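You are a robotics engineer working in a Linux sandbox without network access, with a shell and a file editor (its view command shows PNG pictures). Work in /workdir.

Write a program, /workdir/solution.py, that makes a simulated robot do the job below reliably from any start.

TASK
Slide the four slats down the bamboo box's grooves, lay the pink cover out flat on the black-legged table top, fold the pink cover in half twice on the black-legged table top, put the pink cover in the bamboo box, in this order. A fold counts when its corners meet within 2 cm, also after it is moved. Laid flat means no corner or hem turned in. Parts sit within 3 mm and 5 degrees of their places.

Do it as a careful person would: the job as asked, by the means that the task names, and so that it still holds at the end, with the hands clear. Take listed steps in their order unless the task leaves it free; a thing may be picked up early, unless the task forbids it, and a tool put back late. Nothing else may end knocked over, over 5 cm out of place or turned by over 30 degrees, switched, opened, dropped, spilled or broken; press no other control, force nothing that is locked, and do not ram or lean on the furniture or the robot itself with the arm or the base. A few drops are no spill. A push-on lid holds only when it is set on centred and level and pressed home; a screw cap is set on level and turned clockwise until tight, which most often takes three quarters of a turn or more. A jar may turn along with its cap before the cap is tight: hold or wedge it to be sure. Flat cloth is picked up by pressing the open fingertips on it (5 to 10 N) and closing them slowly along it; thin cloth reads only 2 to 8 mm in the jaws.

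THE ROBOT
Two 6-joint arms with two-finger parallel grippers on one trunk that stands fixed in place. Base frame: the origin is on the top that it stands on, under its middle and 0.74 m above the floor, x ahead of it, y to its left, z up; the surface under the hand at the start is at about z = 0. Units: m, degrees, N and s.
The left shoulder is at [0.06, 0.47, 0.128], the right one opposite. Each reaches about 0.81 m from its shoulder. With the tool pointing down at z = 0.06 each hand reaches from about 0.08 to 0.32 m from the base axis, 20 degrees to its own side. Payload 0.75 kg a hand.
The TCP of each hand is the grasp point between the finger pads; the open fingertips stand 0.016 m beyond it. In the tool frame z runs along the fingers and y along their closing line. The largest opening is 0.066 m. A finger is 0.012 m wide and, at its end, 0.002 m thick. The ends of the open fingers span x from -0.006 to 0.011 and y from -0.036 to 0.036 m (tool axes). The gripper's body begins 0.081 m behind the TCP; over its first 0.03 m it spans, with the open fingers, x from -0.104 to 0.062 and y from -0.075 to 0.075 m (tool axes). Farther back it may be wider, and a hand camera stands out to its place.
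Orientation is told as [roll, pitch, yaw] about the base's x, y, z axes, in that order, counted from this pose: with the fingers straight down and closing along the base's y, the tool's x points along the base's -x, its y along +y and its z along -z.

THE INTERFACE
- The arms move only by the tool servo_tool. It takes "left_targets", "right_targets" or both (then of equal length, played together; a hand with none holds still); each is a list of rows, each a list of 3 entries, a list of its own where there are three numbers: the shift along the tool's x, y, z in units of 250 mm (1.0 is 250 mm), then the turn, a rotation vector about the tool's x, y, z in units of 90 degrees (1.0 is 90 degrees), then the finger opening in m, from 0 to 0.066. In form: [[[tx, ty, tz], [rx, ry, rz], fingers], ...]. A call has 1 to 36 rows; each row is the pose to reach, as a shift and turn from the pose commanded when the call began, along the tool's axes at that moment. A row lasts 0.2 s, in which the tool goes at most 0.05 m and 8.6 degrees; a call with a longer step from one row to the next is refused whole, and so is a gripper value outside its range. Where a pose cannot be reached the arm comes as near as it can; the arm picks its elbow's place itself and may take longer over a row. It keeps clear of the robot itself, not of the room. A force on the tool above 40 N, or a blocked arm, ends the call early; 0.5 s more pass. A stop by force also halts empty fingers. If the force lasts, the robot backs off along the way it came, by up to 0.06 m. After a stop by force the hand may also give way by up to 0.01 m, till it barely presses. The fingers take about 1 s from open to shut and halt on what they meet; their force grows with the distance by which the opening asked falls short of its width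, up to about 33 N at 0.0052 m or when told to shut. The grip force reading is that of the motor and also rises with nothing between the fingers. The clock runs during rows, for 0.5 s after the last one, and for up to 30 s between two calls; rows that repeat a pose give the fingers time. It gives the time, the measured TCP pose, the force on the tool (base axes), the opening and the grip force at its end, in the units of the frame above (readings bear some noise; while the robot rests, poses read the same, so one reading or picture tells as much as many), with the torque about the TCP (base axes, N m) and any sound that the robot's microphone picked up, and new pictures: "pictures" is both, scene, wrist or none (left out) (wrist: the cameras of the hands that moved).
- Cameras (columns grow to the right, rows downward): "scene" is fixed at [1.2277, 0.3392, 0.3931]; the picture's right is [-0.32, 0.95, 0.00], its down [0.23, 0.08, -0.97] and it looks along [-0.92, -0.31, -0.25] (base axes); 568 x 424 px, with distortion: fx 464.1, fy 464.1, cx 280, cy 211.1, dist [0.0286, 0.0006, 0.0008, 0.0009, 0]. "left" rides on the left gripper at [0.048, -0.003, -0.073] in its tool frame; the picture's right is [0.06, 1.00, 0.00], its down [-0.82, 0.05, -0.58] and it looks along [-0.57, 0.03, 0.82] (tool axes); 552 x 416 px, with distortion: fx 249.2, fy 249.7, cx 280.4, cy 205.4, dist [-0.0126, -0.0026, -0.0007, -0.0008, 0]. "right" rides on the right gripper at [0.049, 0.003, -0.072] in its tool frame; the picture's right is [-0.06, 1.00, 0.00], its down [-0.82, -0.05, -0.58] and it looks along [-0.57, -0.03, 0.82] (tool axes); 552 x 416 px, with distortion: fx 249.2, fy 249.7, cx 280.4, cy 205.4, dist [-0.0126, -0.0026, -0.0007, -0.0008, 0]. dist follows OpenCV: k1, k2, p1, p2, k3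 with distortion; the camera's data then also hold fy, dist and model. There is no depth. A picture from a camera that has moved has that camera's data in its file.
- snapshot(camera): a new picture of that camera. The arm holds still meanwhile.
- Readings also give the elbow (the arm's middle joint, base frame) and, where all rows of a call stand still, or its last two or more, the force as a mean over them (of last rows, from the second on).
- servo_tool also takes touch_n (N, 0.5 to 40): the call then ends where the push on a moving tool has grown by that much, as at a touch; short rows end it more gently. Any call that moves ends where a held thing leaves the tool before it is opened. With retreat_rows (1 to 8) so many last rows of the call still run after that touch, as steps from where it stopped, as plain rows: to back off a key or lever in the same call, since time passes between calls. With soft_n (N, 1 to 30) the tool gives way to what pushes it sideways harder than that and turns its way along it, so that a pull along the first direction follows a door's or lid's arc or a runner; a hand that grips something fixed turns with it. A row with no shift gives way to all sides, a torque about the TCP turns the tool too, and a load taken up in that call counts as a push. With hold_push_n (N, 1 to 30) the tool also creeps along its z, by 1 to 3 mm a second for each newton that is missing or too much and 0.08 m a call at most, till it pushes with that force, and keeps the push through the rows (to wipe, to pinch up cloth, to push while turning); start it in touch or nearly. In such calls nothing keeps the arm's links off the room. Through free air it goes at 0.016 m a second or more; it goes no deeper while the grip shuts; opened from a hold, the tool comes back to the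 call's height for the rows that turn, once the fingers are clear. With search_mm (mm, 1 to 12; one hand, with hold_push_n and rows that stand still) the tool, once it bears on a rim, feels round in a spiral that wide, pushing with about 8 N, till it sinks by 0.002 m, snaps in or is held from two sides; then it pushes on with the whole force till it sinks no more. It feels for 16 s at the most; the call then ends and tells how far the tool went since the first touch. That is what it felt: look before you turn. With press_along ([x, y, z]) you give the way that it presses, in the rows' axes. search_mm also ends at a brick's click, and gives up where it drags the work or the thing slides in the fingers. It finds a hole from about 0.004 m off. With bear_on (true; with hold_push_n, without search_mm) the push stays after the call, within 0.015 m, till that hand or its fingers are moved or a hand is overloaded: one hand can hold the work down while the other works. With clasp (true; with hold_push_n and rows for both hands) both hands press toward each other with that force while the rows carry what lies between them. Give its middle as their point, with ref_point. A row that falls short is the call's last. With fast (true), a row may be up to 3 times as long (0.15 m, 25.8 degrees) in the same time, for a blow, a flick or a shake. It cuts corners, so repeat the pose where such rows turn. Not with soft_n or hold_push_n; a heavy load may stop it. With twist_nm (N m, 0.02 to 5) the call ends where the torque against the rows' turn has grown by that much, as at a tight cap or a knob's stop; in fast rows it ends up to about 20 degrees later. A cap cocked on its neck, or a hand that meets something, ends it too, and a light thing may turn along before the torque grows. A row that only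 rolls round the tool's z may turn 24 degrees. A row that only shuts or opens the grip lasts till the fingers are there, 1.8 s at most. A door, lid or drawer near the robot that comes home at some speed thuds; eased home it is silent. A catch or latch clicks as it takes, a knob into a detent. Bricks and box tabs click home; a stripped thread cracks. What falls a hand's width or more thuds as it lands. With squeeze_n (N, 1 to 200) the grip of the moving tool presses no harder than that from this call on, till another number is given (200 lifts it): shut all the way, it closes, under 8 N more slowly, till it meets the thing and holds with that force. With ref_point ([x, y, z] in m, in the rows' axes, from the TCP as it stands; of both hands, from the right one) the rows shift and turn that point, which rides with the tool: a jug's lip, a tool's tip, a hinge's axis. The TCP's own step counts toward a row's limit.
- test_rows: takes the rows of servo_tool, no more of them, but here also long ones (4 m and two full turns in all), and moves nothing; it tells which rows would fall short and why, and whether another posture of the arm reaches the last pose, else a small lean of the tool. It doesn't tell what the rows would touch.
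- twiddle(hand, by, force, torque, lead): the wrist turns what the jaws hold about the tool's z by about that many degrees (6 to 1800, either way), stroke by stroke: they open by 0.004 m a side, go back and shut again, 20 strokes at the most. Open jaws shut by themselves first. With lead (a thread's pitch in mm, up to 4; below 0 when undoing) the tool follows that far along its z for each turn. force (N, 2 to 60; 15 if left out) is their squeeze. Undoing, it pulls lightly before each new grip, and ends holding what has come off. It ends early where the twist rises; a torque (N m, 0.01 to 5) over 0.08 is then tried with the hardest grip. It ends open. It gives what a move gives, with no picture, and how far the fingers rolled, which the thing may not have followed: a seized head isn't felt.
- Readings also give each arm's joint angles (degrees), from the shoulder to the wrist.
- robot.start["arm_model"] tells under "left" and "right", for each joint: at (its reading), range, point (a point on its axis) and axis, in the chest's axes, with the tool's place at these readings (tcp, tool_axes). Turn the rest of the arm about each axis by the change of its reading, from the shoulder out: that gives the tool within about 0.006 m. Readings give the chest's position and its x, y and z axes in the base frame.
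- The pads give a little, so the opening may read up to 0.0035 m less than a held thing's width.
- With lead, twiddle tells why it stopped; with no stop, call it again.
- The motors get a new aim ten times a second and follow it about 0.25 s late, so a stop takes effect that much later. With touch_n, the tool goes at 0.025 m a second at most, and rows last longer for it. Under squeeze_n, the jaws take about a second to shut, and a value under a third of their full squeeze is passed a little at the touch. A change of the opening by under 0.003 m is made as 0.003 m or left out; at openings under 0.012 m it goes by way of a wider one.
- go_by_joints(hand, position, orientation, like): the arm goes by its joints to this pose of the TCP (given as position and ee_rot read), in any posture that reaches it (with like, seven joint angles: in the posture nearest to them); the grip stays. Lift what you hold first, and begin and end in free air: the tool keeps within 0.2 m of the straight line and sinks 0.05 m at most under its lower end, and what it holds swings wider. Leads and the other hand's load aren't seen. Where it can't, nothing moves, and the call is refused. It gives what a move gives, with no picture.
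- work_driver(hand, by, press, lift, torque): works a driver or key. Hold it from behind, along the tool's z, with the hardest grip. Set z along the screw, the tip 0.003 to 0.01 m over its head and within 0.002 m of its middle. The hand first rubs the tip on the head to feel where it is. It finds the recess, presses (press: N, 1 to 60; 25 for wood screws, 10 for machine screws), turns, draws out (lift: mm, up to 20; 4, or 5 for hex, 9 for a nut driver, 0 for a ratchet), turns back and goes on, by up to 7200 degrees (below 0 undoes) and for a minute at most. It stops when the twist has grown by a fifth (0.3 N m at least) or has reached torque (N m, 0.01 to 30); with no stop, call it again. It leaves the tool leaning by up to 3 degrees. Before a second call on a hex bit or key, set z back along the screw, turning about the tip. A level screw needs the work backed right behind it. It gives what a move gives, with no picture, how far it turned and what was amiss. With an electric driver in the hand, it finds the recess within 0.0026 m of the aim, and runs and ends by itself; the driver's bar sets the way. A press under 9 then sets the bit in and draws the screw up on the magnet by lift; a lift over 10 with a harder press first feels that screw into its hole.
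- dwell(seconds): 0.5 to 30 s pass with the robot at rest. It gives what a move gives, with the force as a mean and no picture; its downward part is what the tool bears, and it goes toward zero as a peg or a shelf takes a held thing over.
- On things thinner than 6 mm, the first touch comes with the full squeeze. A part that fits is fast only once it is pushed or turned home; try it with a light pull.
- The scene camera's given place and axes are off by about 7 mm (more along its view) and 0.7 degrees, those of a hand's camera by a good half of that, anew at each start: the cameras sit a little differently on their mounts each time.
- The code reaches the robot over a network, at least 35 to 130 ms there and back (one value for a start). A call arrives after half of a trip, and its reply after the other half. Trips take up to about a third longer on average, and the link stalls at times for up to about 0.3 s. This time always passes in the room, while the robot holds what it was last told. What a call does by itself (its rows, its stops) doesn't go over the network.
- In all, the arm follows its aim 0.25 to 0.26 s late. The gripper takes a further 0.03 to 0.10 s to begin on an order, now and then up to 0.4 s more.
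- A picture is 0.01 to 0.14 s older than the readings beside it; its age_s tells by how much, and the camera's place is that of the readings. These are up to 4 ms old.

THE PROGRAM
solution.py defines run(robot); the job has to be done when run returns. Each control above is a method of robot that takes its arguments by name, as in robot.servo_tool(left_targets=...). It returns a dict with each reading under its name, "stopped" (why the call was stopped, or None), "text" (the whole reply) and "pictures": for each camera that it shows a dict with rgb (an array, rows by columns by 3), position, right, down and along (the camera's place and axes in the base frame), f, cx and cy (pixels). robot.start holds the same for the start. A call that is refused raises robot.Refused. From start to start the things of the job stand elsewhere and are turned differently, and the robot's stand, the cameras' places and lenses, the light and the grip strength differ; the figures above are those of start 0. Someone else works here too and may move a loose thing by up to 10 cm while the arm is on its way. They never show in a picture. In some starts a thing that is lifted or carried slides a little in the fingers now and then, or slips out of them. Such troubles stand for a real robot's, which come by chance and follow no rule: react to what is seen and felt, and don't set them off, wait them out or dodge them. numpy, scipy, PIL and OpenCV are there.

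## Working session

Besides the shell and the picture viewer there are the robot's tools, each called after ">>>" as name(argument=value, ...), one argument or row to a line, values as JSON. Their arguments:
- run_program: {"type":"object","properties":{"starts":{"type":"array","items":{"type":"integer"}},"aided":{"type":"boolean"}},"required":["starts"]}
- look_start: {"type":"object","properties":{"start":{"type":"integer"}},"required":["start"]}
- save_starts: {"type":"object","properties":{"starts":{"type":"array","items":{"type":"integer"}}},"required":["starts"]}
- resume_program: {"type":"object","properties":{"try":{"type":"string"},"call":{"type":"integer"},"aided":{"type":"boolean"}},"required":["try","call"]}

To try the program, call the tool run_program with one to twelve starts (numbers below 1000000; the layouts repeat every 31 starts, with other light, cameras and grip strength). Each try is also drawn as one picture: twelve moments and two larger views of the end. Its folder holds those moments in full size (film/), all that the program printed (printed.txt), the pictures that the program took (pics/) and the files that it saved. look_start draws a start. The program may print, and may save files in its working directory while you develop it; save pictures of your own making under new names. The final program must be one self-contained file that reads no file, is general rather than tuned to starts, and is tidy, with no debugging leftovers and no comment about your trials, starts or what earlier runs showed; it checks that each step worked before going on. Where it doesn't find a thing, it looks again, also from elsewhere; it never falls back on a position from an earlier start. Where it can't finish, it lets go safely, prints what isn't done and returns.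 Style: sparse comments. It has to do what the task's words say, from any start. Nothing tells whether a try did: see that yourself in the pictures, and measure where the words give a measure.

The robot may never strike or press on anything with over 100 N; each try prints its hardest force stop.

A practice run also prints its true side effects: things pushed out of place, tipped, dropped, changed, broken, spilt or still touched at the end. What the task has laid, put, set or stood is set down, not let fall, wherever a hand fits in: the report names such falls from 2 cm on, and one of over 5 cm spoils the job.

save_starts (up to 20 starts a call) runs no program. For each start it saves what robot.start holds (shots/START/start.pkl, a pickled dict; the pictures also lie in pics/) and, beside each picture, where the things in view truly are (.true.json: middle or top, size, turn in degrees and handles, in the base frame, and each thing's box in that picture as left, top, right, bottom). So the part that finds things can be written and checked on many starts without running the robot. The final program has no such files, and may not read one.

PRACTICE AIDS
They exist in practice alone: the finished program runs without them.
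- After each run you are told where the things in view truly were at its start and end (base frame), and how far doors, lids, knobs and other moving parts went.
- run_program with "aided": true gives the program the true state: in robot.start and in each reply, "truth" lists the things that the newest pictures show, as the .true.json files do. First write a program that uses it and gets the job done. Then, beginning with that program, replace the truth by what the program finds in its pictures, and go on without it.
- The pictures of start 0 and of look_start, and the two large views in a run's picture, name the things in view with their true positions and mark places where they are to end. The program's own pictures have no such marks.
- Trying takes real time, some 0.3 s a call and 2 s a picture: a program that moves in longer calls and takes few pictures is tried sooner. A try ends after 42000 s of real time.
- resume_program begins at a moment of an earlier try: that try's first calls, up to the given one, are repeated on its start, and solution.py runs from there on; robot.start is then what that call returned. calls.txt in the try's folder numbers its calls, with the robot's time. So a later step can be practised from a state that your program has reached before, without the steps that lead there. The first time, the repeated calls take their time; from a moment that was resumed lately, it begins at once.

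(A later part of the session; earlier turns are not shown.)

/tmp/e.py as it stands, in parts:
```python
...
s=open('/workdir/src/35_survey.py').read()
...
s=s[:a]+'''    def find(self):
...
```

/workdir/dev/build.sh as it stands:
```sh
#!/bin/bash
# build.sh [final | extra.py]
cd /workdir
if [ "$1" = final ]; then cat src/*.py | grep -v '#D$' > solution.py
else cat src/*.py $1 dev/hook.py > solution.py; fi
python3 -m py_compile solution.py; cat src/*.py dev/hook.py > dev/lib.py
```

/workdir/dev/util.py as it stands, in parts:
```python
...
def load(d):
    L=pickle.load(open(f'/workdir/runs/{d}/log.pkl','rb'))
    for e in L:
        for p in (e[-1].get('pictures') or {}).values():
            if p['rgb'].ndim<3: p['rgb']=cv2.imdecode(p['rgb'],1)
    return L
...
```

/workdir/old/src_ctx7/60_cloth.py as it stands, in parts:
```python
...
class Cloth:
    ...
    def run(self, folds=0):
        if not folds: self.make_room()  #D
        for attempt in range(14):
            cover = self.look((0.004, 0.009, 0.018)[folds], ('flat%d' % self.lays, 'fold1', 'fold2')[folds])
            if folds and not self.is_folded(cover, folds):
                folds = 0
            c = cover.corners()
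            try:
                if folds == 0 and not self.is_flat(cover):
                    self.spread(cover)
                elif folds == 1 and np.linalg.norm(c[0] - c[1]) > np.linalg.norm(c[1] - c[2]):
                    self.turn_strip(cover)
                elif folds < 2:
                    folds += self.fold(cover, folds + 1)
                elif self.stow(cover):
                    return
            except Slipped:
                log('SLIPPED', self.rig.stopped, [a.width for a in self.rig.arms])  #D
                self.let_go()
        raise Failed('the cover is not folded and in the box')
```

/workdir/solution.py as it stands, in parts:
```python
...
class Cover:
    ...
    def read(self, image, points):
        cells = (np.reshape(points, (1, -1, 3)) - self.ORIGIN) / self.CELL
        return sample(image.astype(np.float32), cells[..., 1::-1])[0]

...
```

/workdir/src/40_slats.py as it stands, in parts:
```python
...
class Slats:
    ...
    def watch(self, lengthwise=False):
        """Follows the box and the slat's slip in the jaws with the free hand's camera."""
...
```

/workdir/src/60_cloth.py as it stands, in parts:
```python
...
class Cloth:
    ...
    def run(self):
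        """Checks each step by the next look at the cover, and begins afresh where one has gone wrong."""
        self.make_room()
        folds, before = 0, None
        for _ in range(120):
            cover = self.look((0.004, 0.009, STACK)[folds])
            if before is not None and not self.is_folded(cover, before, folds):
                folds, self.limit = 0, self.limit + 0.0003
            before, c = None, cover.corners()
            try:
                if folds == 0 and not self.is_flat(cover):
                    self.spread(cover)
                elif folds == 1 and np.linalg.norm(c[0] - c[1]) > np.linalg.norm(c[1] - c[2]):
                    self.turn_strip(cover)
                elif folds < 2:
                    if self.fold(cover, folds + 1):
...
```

View /workdir/dev/m.png

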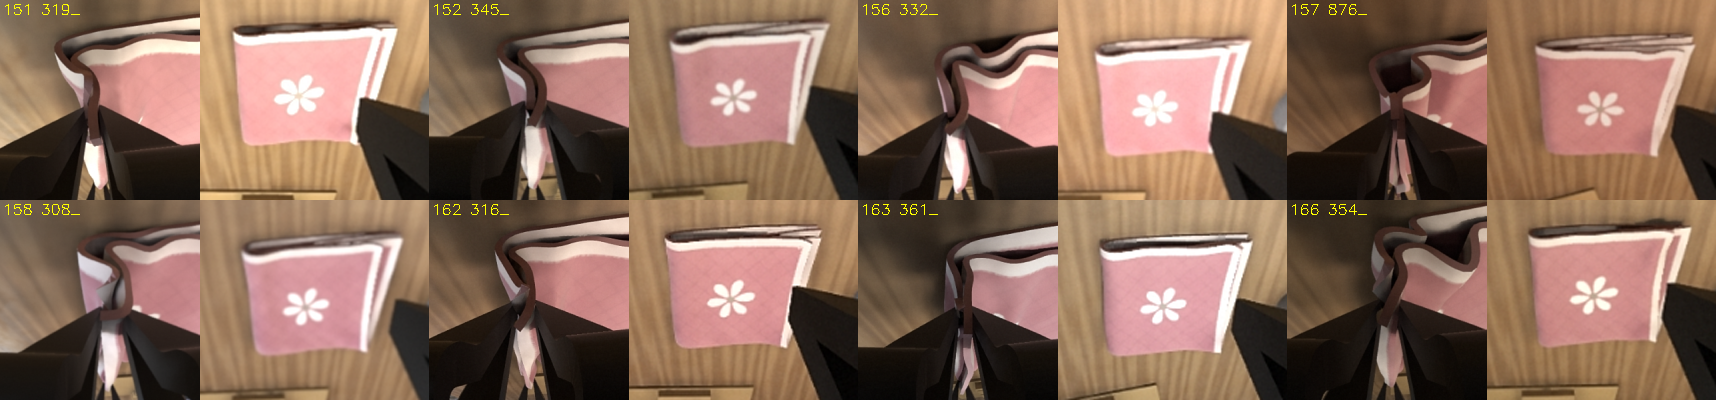

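```bash
cd /workdir && cmp solution.py old/final_v3.py && cmp solution.py runs/084_start168/solution.py && python3 dev/lint.py; grep -nE "truth|open\(|log\(|peek|show\(|imwrite|pickle|#D|print\(" solution.py; head -14 solution.py; grep -nE "^\s*#" solution.py; cat runs/083_*/printed.txt runs/084_*/printed.txt | wc -c
```

```text
unused top ['run']
undefined top x
undefined top y
undefined top z
unused attrs set()
long lines []
544:    smooth = np.log(cv2.GaussianBlur(view.image, (0, 0), 0.6) + 20)
573:    smooth = np.log(cv2.GaussianBlur(view.image, (0, 0), 1.0) + 20)
750:    R, G, B = np.log(cv2.GaussianBlur(view.image, (0, 0), 0.8) + 4).transpose(2, 0, 1)
1181:        print('A slat may not be fully home.')
1215:    colour = np.log(view.image + 8)
1752:        print('Not done: %s (%s).' % ('; '.join(undone), str(error) or type(error).__name__))
1757:        print('The hands could not be parked: %s' % error)
"""Builds the bamboo box from its four slats, then spreads, folds and stows the pink cover."""
import itertools
import math

import cv2
import numpy as np

OPEN = 0.066
TIP = 0.016
DOWN = np.diag([-1.0, 1.0, -1.0])
UP = np.array([0.0, 0.0, 1.0])


class Failed(Exception):
22:# ---------------------------------------------------------------- geometry
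108:# ---------------------------------------------------------------- arms
316:# ---------------------------------------------------------------- pictures
383:# ---------------------------------------------------------------- rigid things, fitted by their edges
645:# ---------------------------------------------------------------- finding the box and the rack
746:# ---------------------------------------------------------------- a slat that has fallen
812:# ---------------------------------------------------------------- the slats
1208:# ---------------------------------------------------------------- the cover in pictures
1344:# ---------------------------------------------------------------- the cover
1370:    # layers to take (0: just the top one of several) -> opening, depth from the edge, push, greatest lean, the pin's creep
1403:    # layers -> the bites' distance from the sides, the hands' tilt, and how far short, aside and slack the edge is set down
0
```

```bash
cd /workdir && python3 - <<'EOF'
import glob,os,json,cv2,numpy as np
for d in sorted(glob.glob('runs/08[34]_start*')):
    fs=sorted(glob.glob(d+'/pics/*right.json'),key=lambda f:int(os.path.basename(f).split('_')[0]))
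    for f in fs:
        p=json.load(open(f)); n=int(os.path.basename(f).split('_')[0])
        if n>200 and p['position'][2]>0.38 and p['along'][1]>0.6 and abs(p['along'][0])<0.2: print(d[-3:],n,end='; '); break
rows=[np.hstack([cv2.resize(cv2.imread(f),(240,179),interpolation=cv2.INTER_AREA) for f in sorted(glob.glob(f'runs/{d}/film/*.png'))[2:9]]) for d in ('083_start155','084_start159','084_start167','084_start163','084_start166')]
cv2.imwrite('dev/m.png',np.vstack(rows))
EOF
```

```text
145 270; 146 284; 147 291; 148 258; 149 265; 150 275; 151 267; 152 294; 153 258; 154 265; 155 268; 156 281; 157 260; 158 257; 159 383; 160 272; 161 258; 162 265; 163 281; 164 270; 165 264; 166 304; 167 315; 168 265; 
```

View /workdir/dev/m.png

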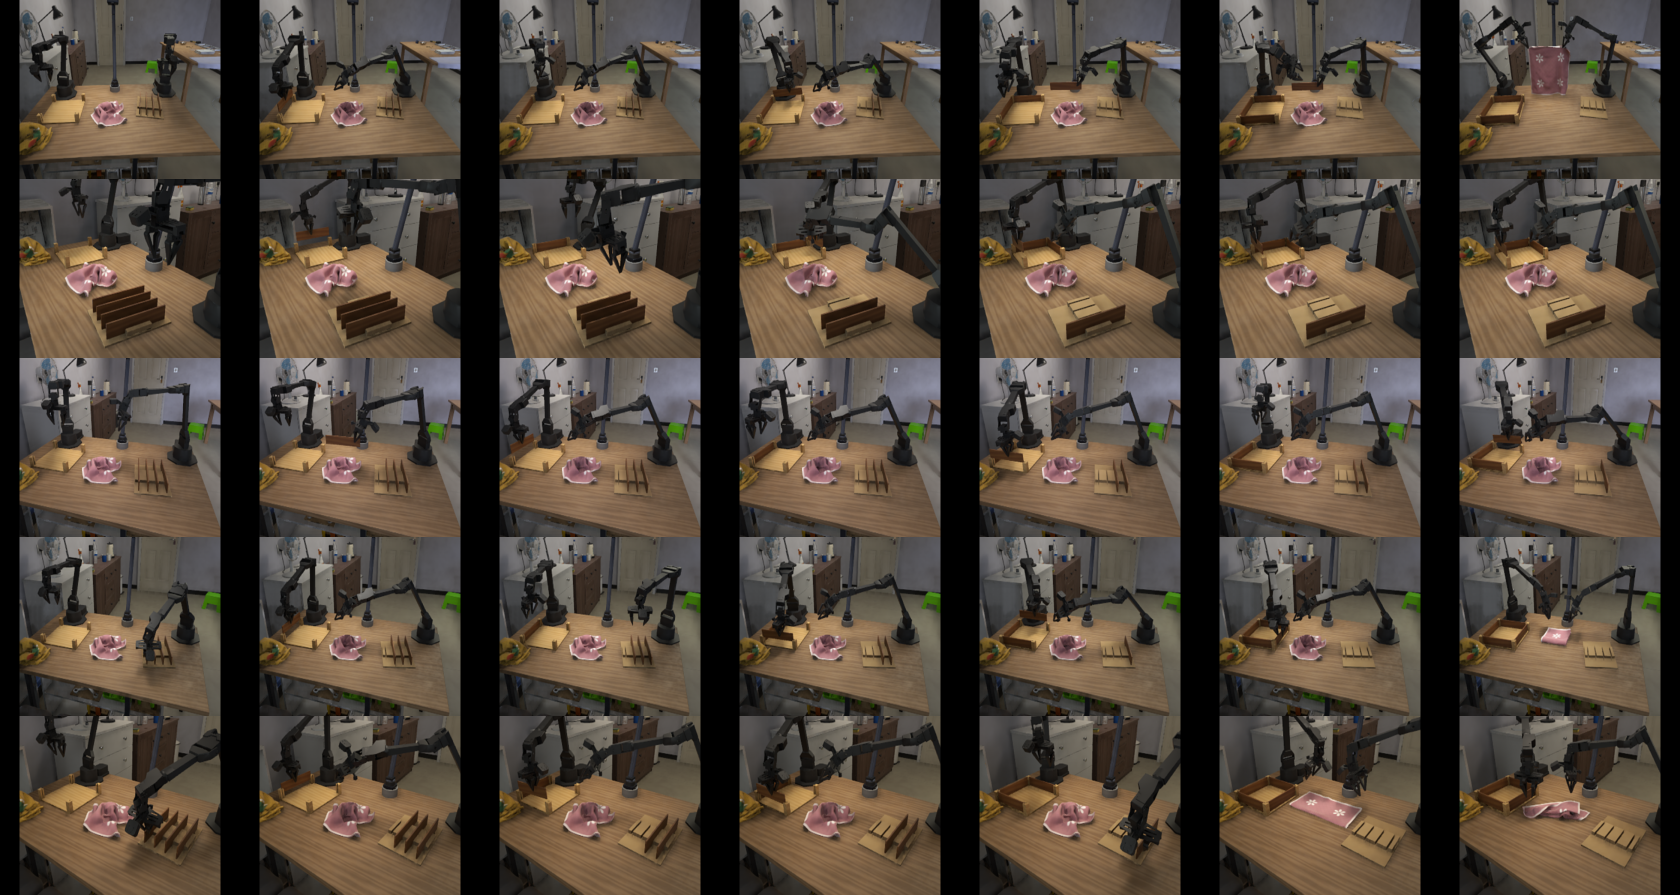

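```bash
cd /workdir && python3 - <<'EOF'
import glob,os,json,cv2,numpy as np
fs=sorted(glob.glob('runs/084_start159/pics/*.png'),key=lambda f:int(os.path.basename(f).split('_')[0]))
fs=[f for f in fs if 160<int(os.path.basename(f).split('_')[0])<325]
print(len(fs),[os.path.basename(f)[:5] for f in fs])
fs=[f for f in fs if 'left' in f]; fs=fs[::max(1,len(fs)//24+ (len(fs)%24>0))]
ims=[]
for f in fs:
    im=cv2.resize(cv2.imread(f)[:290,40:512],(330,203),interpolation=cv2.INTER_AREA); im=np.clip(im*1.6,0,255).astype(np.uint8); cv2.putText(im,os.path.basename(f)[:3],(2,14),0,0.5,(0,255,255)); ims.append(im)
while len(ims)%5: ims.append(ims[0]*0)
cv2.imwrite('dev/m.png',np.vstack([np.hstack(ims[i:i+5]) for i in range(0,len(ims),5)]))
EOF
sed -n '/def watch/,$p' src/40_slats.py | grep -v '#D$'
```

```text
52 ['162_l', '164_r', '166_l', '175_r', '186_r', '187_l', '192_l', '194_l', '197_l', '199_l', '205_l', '208_l', '210_l', '213_l', '215_l', '217_l', '223_l', '225_l', '227_l', '230_l', '232_l', '234_l', '240_l', '244_l', '246_l', '249_l', '251_l', '256_l', '264_l', '266_l', '268_l', '271_l', '273_l', '275_l', '277_l', '280_l', '285_l', '287_l', '289_l', '291_l', '294_l', '296_l', '298_l', '303_l', '307_l', '310_l', '312_l', '314_l', '316_l', '318_l', '321_l', '323_l']
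    def watch(self, lengthwise=False):
        """Follows the box and the slat's slip in the jaws with the free hand's camera."""
        self.keep(self.taker)
        box = self.site.sight(self.giver, 'box', self.taker.pose @ self.held)
        self.tie(box)
        hand = box.T @ inv(self.box) @ self.taker.pose
        fits = []
        for reach in (10, 35):
            slips = [self.slip + (rise, pivot) for rise in np.arange(-0.014, 0.0141, 0.001)
                     for pivot in np.arange(-reach, reach + 0.1, 0.5)]
            fits.append(self.outline(box, hand @ self.taken, slips, pose((inv(self.taken) @ shift(z=0.006))[:3, 3])))
            if fits[0][0].score > 0.6 and abs(fits[0][1][1] - self.slip[1]) < 9:
                break
        fit, slip = max(fits, key=lambda f: f[0].score)
        if fit.score > 0.45:
            self.slip, self.held = slip, self.taken @ nudge(gap(hand @ self.taken, fit.T) * [1, 0, 1, 0, 1, 0])
        along = slid(box.view, hand @ self.held) if lengthwise else 0
        if abs(along) > 0.004:
            self.taken, self.held = self.taken @ shift(along), self.held @ shift(along)
        return self.ends(self.taker.pose @ self.held)

    def at(self, height, along=0.0, tilt=0.0):
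        return self.seat @ nudge([along, 0, height, 0, tilt, 0]) @ inv(self.held)

    def jiggle(self, depth, tilt, along, still, size, count=19):
        """Lowers the slat lightly, sweeping it sideways about one end (still = 1 or -1) or as a whole (0)."""
        arm, path = self.taker, []
        start = gap(self.seat, arm.pose @ self.held) * [0, 0, 1, 0, 1, 0]
        goal = np.array([0, 0, self.RIM - depth, 0, tilt, 0])
        for k in range(1, count + 1):
            swing = 0.5 * size * math.sin(2 * math.pi * k / 8) * min(1, (count - k) / 3)
            shake = np.array([along, swing, 0, 0, 0, -still * swing / (SLAT[0] / 2)])
            path.append(self.seat @ nudge(start + (goal - start) * min(1, k / (0.75 * count)) + shake) @ inv(self.held))
        self.rig.move({arm: path}, trust=0.5)
        if arm.force[2] > 3.5:
            arm.aim = shift(z=-0.5 * (arm.pose - arm.goal)[2, 3] - max(0, arm.force[2] - 6) / 1500) @ arm.aim

    def thread(self, sweep):
        """Feels first one end of the slat into its groove, then the other."""
        above = self.at(self.RIM + 0.011, -0.001, 0.045)
        self.rig.move({self.taker: above}, hold=1)
        self.rig.settle({self.taker: above}, 0.001, 0.12)
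        pivot, tries, reach = self.slip[1], [0, 0, 0], max(1, sweep / 0.005)
        while True:
            ends = self.watch()
            if ends.max() < -0.014:
                return True
            stage = 2 if ends.max() < -0.006 else int(ends.min() < -0.0025)
            tries[stage] += 1
            size = sweep + 0.0005 * tries[stage]
            if abs(self.slip[1] - pivot) > 11 or tries[stage] > 4:
                return False
            if stage == 0:
                self.jiggle(-0.5 * max(ends[0], 0) * (ends[0] < 0.005), 0.045, -(0.0006 + 0.0005 * tries[0]) * reach, -1, size)
            elif stage == 1:
                toward = np.clip((ends[1] - ends[0]) / 0.004, -1, 1) * (ends.max() > -0.0015)
                butts = tries[1] > 1 and toward * gap(self.seat, self.taker.pose @ self.held)[0] < -0.0015
                self.jiggle(0.005 - min(ends.max(), 0), 0, (0.0016 + 0.0006 * tries[1]) * reach * toward,
                            toward * (not butts), size * (1 + 0.5 * butts))
            else:
                self.jiggle(0.023, 0, 0, 0, 0.001, 8)

    def level(self):
        """Stands the slat on the posts, beside the grooves, to turn it back straight in the jaws."""
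        rig, arm = self.rig, self.taker
        beside = self.seat @ shift(np.clip(0.0012 * self.slip[1], -0.014, 0.014), 0.007, POST_TOP - FLOOR)
        rig.move({arm: shift(z=0.008) @ beside @ inv(self.held)}, hold=1)
        self.held, self.slip = self.taken @ shift(z=self.slip[0]), self.slip * [1, 0]
        rig.move({arm: shift(z=-0.001) @ beside @ inv(self.held)}, step=0.003, spin=1.5, trust=0, hold=1)
        rig.move({arm: self.at(self.RIM + 0.02)}, hold=1)

    def undo_drift(self):
        """Slides the box, by the slat in its grooves, to where it is meant to stand."""
        arm, back = self.taker, inv(self.drift)
        off = gap(self.box, back @ self.box)
        if np.linalg.norm(off[:2]) > 0.008 or abs(off[5]) > 0.07:
            self.rig.move({arm: shift(z=0.003) @ back @ arm.pose}, step=0.003, spin=1, trust=0, hold=1)
            self.site.places['box'] = on_table(back @ self.site.places['box'])
            self.drift = np.eye(4)
            self.set_box(back @ self.box)

    def insert(self):
        rig, arm = self.rig, self.taker
        rig.move({arm: [self.at(0.12), self.at(self.RIM + 0.02)]})
        self.keep(arm)
        self.post_watcher()
        self.check_grip()
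        for attempt in range(8):
            self.watch(lengthwise=True)
            if self.thread(0.0025 + 0.0025 * min(attempt, 4)):
                rig.move({arm: self.at(-0.005)}, step=0.002, trust=0, touch_n=8)
                if self.watch().max() < (0.019 if rig.stopped == 'out of reach' else 0.012) - self.RIM:
                    self.undo_drift()
                    rig.grip({arm: self.AJAR})
                    return rig.move({arm: shift(z=0.08) @ arm.goal})
            rig.move({arm: shift(z=0.015 - self.ends(arm.pose @ self.held).min()) @ arm.goal}, step=0.01, hold=1)
            self.level()
        raise Failed('a slat would not go down its grooves')

    def press_home(self):
        """Checks that the slat stands on the box's floor, and presses its higher end down if not."""
        rig, arm = self.rig, self.taker
        for presses in range(3):
            box = self.site.sight(self.giver, 'box', self.seat)
            self.tie(box)
            slips = [(rise, pivot) for rise in np.arange(-0.002, 0.0161, 0.001) for pivot in np.arange(-3, 3.1, 0.5)]
            fit, _ = self.outline(box, box.T @ inv(self.box) @ self.seat, slips)
            ends = self.ends(self.box @ inv(box.T) @ fit.T) + self.RIM
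            if ends.mean() < 0.003 + 0.001 * presses and fit.score > 0.45:
                return
            top = self.seat @ shift(-0.03, 0, SLAT[2] / 2 + TIP) @ pose(R=self.TAKE[:3, :3])
            rig.move({arm: shift(z=0.03) @ top}, grip=0.0, hold=4)
            rig.move({arm: shift(z=-0.006) @ top}, step=0.003, touch_n=10)
            rig.move({arm: shift(z=0.06) @ top})
        print('A slat may not be fully home.')

    def place(self, side):
        spot = None
        for attempt in range(8):
            try:
                if attempt == 0:
                    self.rehearse(side)
                    self.draw_out()
                    self.pass_over()
                elif not self.recover(side, spot, max(0, attempt - 3)):
                    return
                return self.insert()
            except Slipped:
                spot = min((self.giver, self.taker), key=lambda a: a.opening).pose[:3, 3]
                self.rig.let_go()
        raise Failed('a fallen slat could not be picked up again')

    def run(self):
        box = self.site.places['box']
        self.drift = shift(-next((x for x in np.arange(0, 0.03, 0.005) if not self.cramped(shift(x) @ box)), 0.03))
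        for side in sorted(range(4), key=lambda k: self.giver.side * (box @ wall_pose(k))[1, 3]):
            self.place(side)
            self.press_home()
            self.site.walls.append(side)
```

View /workdir/dev/m.png

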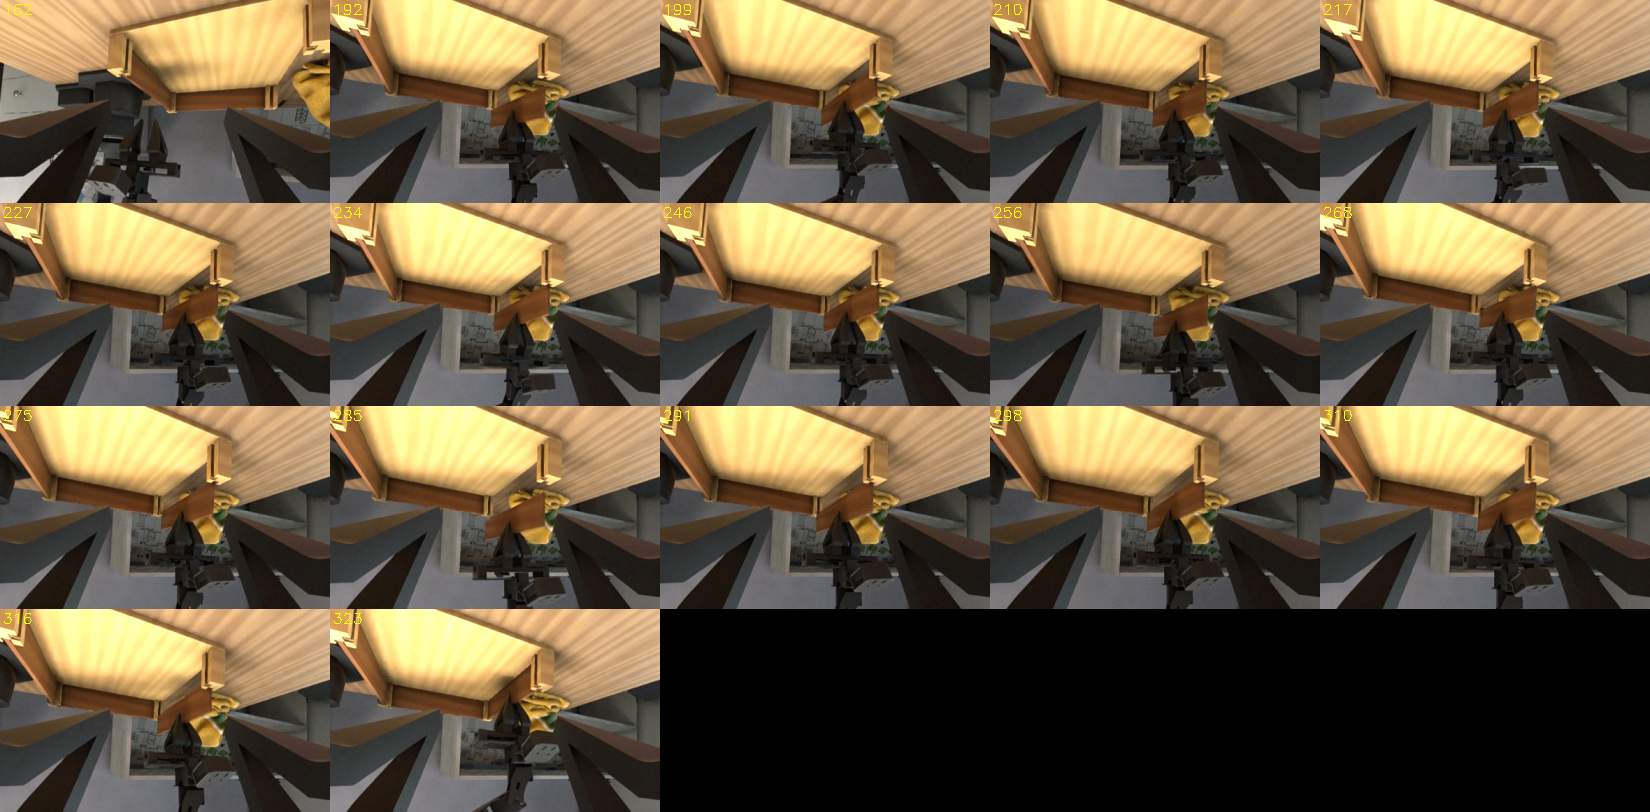

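```bash
cd /workdir && cat exp/slats.py; head -30 dev/ss.py | cut -c1-200; grep -n '#D$' src/40_slats.py | cut -c1-330; dev/build.sh exp/slats.py
```

```text
def run(robot):
    rig = Rig(robot); site = Site(rig); site.survey()
    Slats(rig, site).run(); mark('slats', rig, site)
"""ss.py RUNS: per slat: hold, number of looks, levelings, stops, slips; box drift"""
import sys,glob,re,ast,numpy as np
for d in sorted([x for p in sys.argv[1].split(',') for x in glob.glob(f'/workdir/runs/{p}*')],key=lambda d:(d.split('/')[-1][:3],int(d.split('start')[1]))):
    out=[]; n=0; s=''; B=[]; prev=0
    for l in open(d+'/dbg.txt'):
        if l.startswith('ROOM'): break
        if l.startswith('TAKE'): s+='%d'%(-float(l.split()[1])*1e3)
        if l.startswith('SLIPPED'): s+='S'
        if l.startswith('Traceback'): s+='FAIL'
        if l.startswith('  STOP') and 'as much as was asked' not in l: s+='b' if 'body' in l else '!'
        m=re.search(r'ends \[(.*?), (.*?)\].* (\[\[.*\]\])$',l)
        if m:
            n+=1; B.append(ast.literal_eval(m[3])[0]); lo=min(float(m[1]),float(m[2]))
            if prev<1 and lo>9 and n>2: s+='^'
            prev=lo
        if l.startswith('   home'):
            if n or s: out.append(f'{s}:{n}')
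            else: out[-1]+='h'
            n=0; s=''
    B=np.array(B+[[0,0]]*(not B)); print(d.split('/')[-1],*out,s,'drift',int(np.linalg.norm(B-B[0],axis=1).max()*1e3),int(np.linalg.norm(B[-1]-B[0])*1e3))
32:            log('   share', [round(fit.share(k), 2) for k in site.slots], site.slots.index(slot))  #D
86:            e = gap(guess, fit.T); log('pass', round(fit.score, 2), fit.count, r1(e[:3] * 1e3), np.round(np.degrees(e[3:]), 2)); show('pass', draw(fit))  #D
125:            stray_seen(stray, rig, site)  #D
139:                log('STRAY', len(views), stray.support.round(2), r1(stray.T[:3, 3] * 1e3))  #D
178:        log('GRIPS', [(round(o[0], 1), o[1].name[0], o[4], round(o[3][0, 3], 2)) for o in options[:5]])  #D
184:        log('PICK', arm.name, arm.width)  #D
189:        peek(rig, 'picked')  #D
225:        e = gap(view.hand @ self.held, fit.T); log('own', round(fit.score, 2), fit.count, r1(e[:3] * 1e3), np.round(np.degrees(e[3:]), 2))  #D
257:        log('   link', r1(link[:3] * 1e3), r1(np.degrees(link[3:])))  #D
283:            log('SLID', round(along * 1e3, 1))  #D
285:        e = gap(self.seat, self.taker.pose @ self.held); log('   ends', r1(self.ends(self.taker.pose @ self.held) * 1e3), 'est', r1(e[:3] * 1e3 + [0, 0, 35]), r1(np.degrees(e[3:])), 'fit', round(fit.score, 2), r1(slip * [1e3, 1]), 'true', [(t['centre'], t['yaw'], t['tilt']) for t in truth('side slat') if t['centre'][1] < -0.
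342:        log('   drift', r1(off[:2] * 1e3), r1(np.degrees(off[5])))  #D
376:            log('   home', r1(ends * 1e3), round(fit.score, 2), fit.count)  #D
397:                log('SLIPPED', [a.width for a in self.rig.arms])  #D
405:        log('TAKE', round(self.drift[0, 3], 3))  #D
```

>>> run_program(
  starts=[159],
  aided=true,
)

```text
start 159: the program ran to its end; ended at 455 s after 230 calls; force stops 0; side effects: none; picture: runs/085_start159/film.png
truly, at the start (base frame, m): side slat middle [0.367, 0.349, 0.034], turned -6.0 degrees; side slat middle [0.361, 0.299, 0.034], turned -6.0 degrees; side slat middle [0.356, 0.249, 0.034], turned -6.0 degrees; side slat middle [0.351, 0.2, 0.034], turned -6.0 degrees; pink cover middle [0.355, -0.059, 0.021], its own corners [[0.281, 0.054, 0.04], [0.318, -0.106, 0.003], [0.369, -0.193, 0.003], [0.449, 0.079, 0.01]], 32% lying open; bamboo box top [0.305, -0.4, 0.009], turned 0.0 degrees; slat insert middle [0.359, 0.274, 0.012], turned -96.0 degrees; bamboo box middle [0.305, -0.4, 0.031], turned -90.0 degrees; yellow t-shirt middle [0.594, -0.5, 0.035], its own corners (two of the hem, then the upper outer ends) [[0.513, -0.495, 0.002], [0.589, -0.477, 0.001], [0.61, -0.598, 0.001], [0.533, -0.427, 0.003]], the middle of its top edge [0.686, -0.552, 0.002], 17% lying open
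truly, at the end (base frame, m): side slat middle [0.324, -0.271, 0.035], turned 180.0 degrees; side slat middle [0.448, -0.397, 0.035], turned -90.0 degrees; side slat middle [0.198, -0.396, 0.035], turned -90.0 degrees; side slat middle [0.323, -0.521, 0.035], turned 180.0 degrees; pink cover middle [0.355, -0.059, 0.021], its own corners [[0.281, 0.054, 0.04], [0.318, -0.106, 0.003], [0.369, -0.193, 0.003], [0.449, 0.079, 0.01]], 32% lying open; bamboo box top [0.323, -0.396, 0.009], turned 0.0 degrees; bamboo box middle [0.323, -0.396, 0.031], turned -90.0 degrees; yellow t-shirt middle [0.594, -0.5, 0.035], its own corners (two of the hem, then the upper outer ends) [[0.513, -0.495, 0.002], [0.589, -0.477, 0.001], [0.61, -0.598, 0.001], [0.533, -0.427, 0.003]], the middle of its top edge [0.686, -0.552, 0.002], 17% lying open
```

```bash
cd /workdir && cp old/final_v3.py solution.py && python3 dev/ss.py 085; grep -E "ends|SLID|link|^pass|^own|home" runs/085_start159/dbg.txt | awk '/home/{n++} n==2' | sed -E "s/\(\[0\.[123][0-9]*, [^)]*\),? ?//g" | cut -c1-200; python3 dev/ss.py 082,073 | awk '{print $2,$3,$4,$5}' | tr '\n' '|'
```

```text
085_start159 15!!:7 :10 :8 :7  drift 20 18
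   home [2.0, 0.3] 0.88 149
pass 0.94 194 [-1.2, 0.7, -5.4] [ 1.08 -5.23 -0.02]
own 0.74 73 [0.0, -0.1, -0.0] [ 0.   -0.    0.08]
   link [0.8, -1.1, -1.2] [0.0, 0.2, -0.2]
   ends [18.6, 20.8] est [-0.1, -2.2, 105.7] [-0.4, 0.5, -0.1] fit 0.6 [1.0, 0.5] true [([0.446, -0.396, 0.105], -90.0, 0)] [[0.321, -0.395]]
   link [1.0, -1.2, -1.2] [0.0, 0.2, -0.2]
   ends [5.6, 15.7] est [-0.6, 0.7, 96.6] [-0.1, 2.4, -0.2] fit 0.63 [2.0, 0.5] true [([0.448, -0.394, 0.096], -90.0, 2)] [[0.321, -0.395]]
   link [1.0, -1.7, -1.0] [0.0, 0.2, -0.1]
   ends [2.0, 4.1] est [-2.5, 1.3, 89.0] [0.5, 0.5, 0.3] fit 0.66 [2.0, -2.0] true [([0.449, -0.393, 0.088], -90.0, 1)] [[0.321, -0.395]]
   link [0.9, -1.0, -1.3] [0.0, 0.2, -0.2]
   ends [-5.6, 4.0] est [-1.2, -1.0, 85.2] [-0.2, 2.3, -0.2] fit 0.57 [1.0, -2.5] true [([0.447, -0.394, 0.085], -90.0, 1)] [[0.321, -0.395]]
   link [0.6, -0.8, -1.4] [-0.0, 0.2, -0.2]
   ends [-4.8, -5.1] est [0.0, -1.4, 81.1] [-0.4, -0.1, 0.2] fit 0.69 [2.0, -2.5] true [([0.446, -0.396, 0.08], -90.0, 1)] [[0.321, -0.395]]
   link [-0.9, -0.6, -1.1] [-0.0, 0.2, -0.1]
   ends [-12.3, -8.2] est [-0.1, -2.2, 75.8] [0.0, 1.0, 0.0] fit 0.53 [2.0, -1.5] true [([0.447, -0.396, 0.075], -90.0, 1)] [[0.323, -0.395]]
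   link [0.4, -1.1, -1.2] [-0.0, 0.2, -0.1]
   ends [-18.7, -26.1] est [-0.3, -1.3, 63.6] [-0.2, -1.8, 0.1] fit 0.75 [2.0, -3.0] true [([0.449, -0.396, 0.063], -90.0, 2)] [[0.323, -0.396]]
   link [-0.3, -1.0, -1.1] [0.0, 0.0, -0.0]
   ends [-50.0, -48.7] est [2.5, -1.4, 36.7] [-0.1, 0.3, 0.2] fit 0.68 [2.0, -2.5] true [([0.45, -0.397, 0.035], -90.0, 0)] [[0.325, -0.395]]
   link [0.8, -0.5, -1.1] [0.0, 0.2, -0.3]
20:9 :8 :9 :10|20:8 :7 :7 :10|20:8 :11 :10 :8|25:8 :8 :10 :10|20:16 :9 :7 :9|20:7 ^^:22 ^:15 :8|15:8 !:7 :7 :8|20:7 :9 ^:17 :8|15^^:19 :8 !:10 :8|20!S:9 :8 ^:15 :9|20:7 :8 :8 :9|10:7 ^:19 ^^:20 :8|20:9 :7 :7 :10|15:7 ^:20 !^:14 :8|15:9 ^:15 :8 :8|15:8 :8 :7 :8|15:8 :8 :9 !:8|20:7 :8 ^:14 :7|25:8 :9 :7 :8|15:7 :8 :8 :8|
```

```bash
cd /workdir && python3 - <<'EOF'
import glob,os,json,cv2,numpy as np
ims=[]
for n in (194,197,199,208,210,213,215,217,225,227,230,232,234,244,246,249,251,266,268,273,277,287,289,294,298,307,310,312,314,316,318,321):
    im=cv2.resize(cv2.imread(f'runs/084_start159/pics/{n}_left.png')[85:195,255:375],None,fx=1.7,fy=1.7,interpolation=cv2.INTER_CUBIC); im=np.clip(im*1.6,0,255).astype(np.uint8); cv2.putText(im,str(n),(2,14),0,0.5,(255,0,0)); ims.append(im)
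cv2.imwrite('dev/m.png',np.vstack([np.hstack(ims[i:i+8]) for i in range(0,len(ims),8)]))
EOF
sed -n '/def check_grip/,/def watch/p' src/40_slats.py | grep -v '#D$'; grep -n -A8 "^def slid" src/*.py | cut -d- -f3-
```

```text
    def check_grip(self):
        """Measures the slat's sideways place in the jaws with that hand's own camera."""
        view = self.rig.look(self.taker)
        T = view.hand @ self.held
        fit = Fit(view, slat_shape(view, T), T, spread((0.01, 1.5, 0.01), (0.01, 0.01, 0.7)))
        if fit.score > 0.5:
            self.held = inv(view.hand) @ fit.T
        self.taken, self.slip = self.held, np.zeros(2)

    def post_watcher(self):
        middle, wall = self.box[:3, 3], self.seat[:3, 3]
        for share in (0.45, 0.3, 0.15, 0):
            eye = middle + [share * (middle - wall)[0], 0.34 * self.giver.side, 0]
            yaw = heading(0.3 * middle + 0.7 * wall - eye)
            T = shift(eye[0], eye[1]) @ turn(yaw=yaw) @ tool((0.085, 0, 0.17), 0, -52)
            if self.giver.margin(T) > 12:
                break
        self.rig.move({self.giver: T}, grip=OPEN, hold=3)

    def outline(self, box, T, slips, pad=np.eye(4)):
        """Fits the slat, which has risen and pivoted about pad from pose T by one of these slips."""
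        poses = np.array([T @ shift(z=rise) @ pad @ turn(pitch=pivot) @ inv(pad) for rise, pivot in slips])
        shape = slat_shape(box.view, poses[len(poses) // 2], box.T)
        offsets = [shift(x, y) for x in (-0.0015, 0, 0.0015) for y in (-0.0015, 0, 0.0015)]
        merit = np.array([edge_strength(box.view, shape, poses @ offset) for offset in offsets])
        j, k = np.unravel_index(merit.argmax(), merit.shape)
        T = poses[k] @ offsets[j]
        return Fit(box.view, slat_shape(box.view, T, box.T), T, spread((1.2, 1, 0.8), (0.5, 0.3, 0.2)), (2, 2)), np.array(slips[k])

    def ends(self, slat):
        """Heights of a slat's lower corners above the narrow part of the grooves."""
        return carry(inv(self.box) @ slat, np.array([(1, 0, -1), (-1, 0, -1)]) * SLAT / 2)[:, 2] - LEDGE

    def tie(self, box):
        """Relates the watching hand's sighting of the box to that of the inserting hand."""
        link = gap(box.T, self.box)
        if not self.tied and np.linalg.norm(link[:3]) < 0.006 and abs(link[5]) < 0.03:
            self.link = nudge(link)
        if self.tied and np.linalg.norm(gap(self.box, box.T @ self.link)[:3]) < 0.015:
            self.drift = on_table(box.T @ self.link) @ inv(on_table(self.box)) @ self.drift
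        self.tied = True
        self.set_box(box.T @ self.link)

    def watch(self, lengthwise=False):
src/30_vision.py:238:def slid(view, T):
    """How far along its length a slat's ends show from where they would be at pose T."""
    shape, steps = slat_shape(view, T), np.arange(-0.025, 0.0251, 0.0005)
    ends = np.abs(shape.D[:, 0]) < 0.5
    shape.P, shape.D = shape.P[ends], shape.D[ends]
    return steps[edge_strength(view, shape, np.array([T @ shift(x) for x in steps])).argmax()]


def best_fit(view, shape, T, doubt, good=0.75, tries=10):
```

View /workdir/dev/m.png

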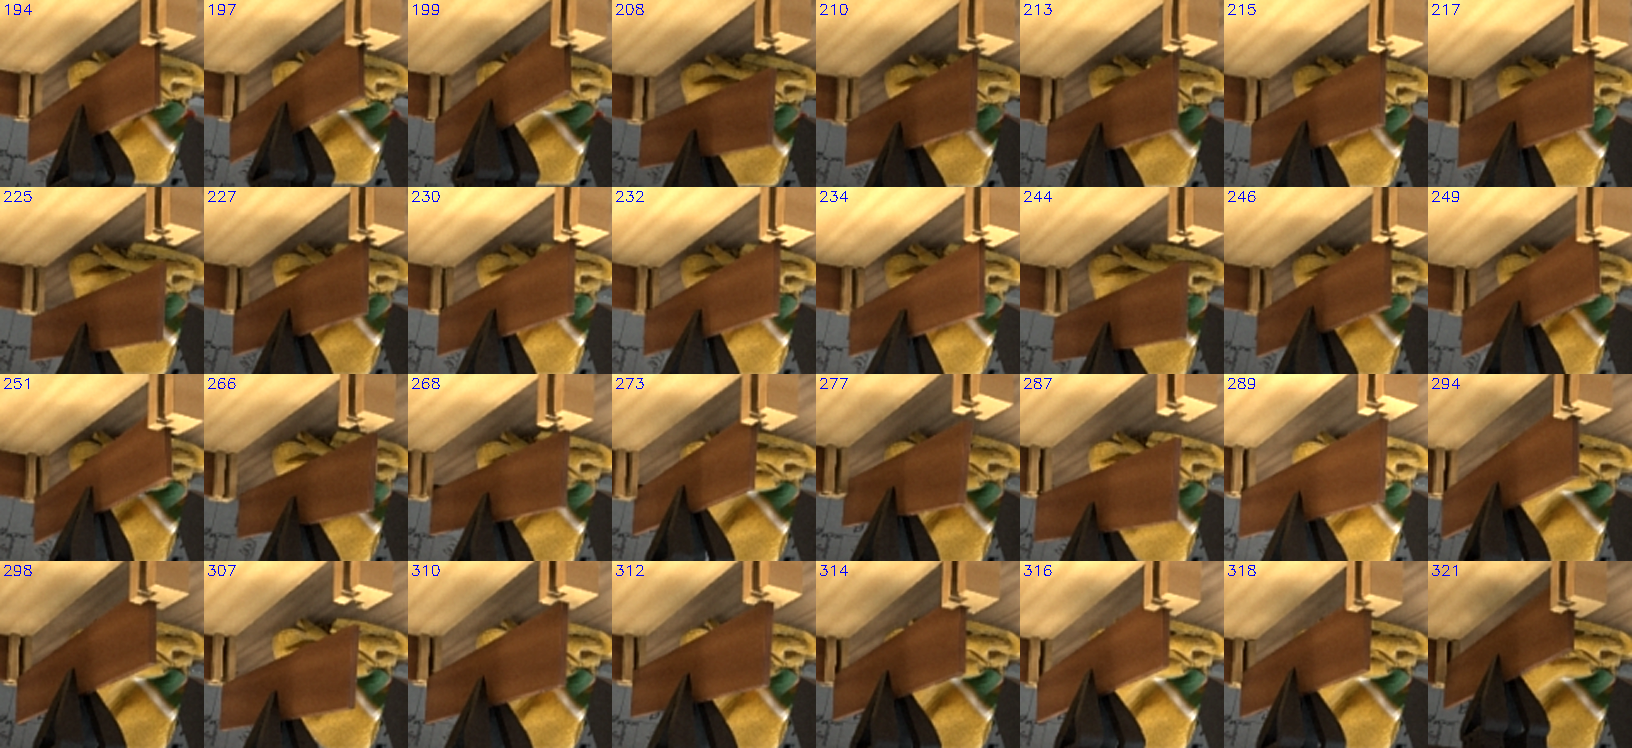

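```bash
cd /workdir && python3 - <<'EOF'
p='src/40_slats.py'; s=open(p).read()
a="        for attempt in range(8):\n            self.watch(lengthwise=True)"; assert s.count(a)==1
open(p,'w').write(s.replace(a,a.replace('range(8)','range(14)')))
p='src/60_cloth.py'; s=open(p).read()
a="folds, self.limit = 0, self.limit + 0.0003"; assert s.count(a)==2
open(p,'w').write(s.replace(a,"folds, self.limit = 0, min(0.02, self.limit + 0.0003)"))
EOF
dev/build.sh final && python3 dev/lint.py; diff solution.py old/final_v3.py; cp solution.py old/final_v4.py; cp -r src old/src_ctx14
```

```text
unused top ['run']
undefined top x
undefined top y
undefined top z
unused attrs set()
long lines []
1154c1154
<         for attempt in range(14):
---
>         for attempt in range(8):
1719c1719
<                 folds, self.limit = 0, min(0.02, self.limit + 0.0003)
---
>                 folds, self.limit = 0, self.limit + 0.0003
1734c1734
<                         folds, self.limit = 0, min(0.02, self.limit + 0.0003)
---
>                         folds, self.limit = 0, self.limit + 0.0003
```

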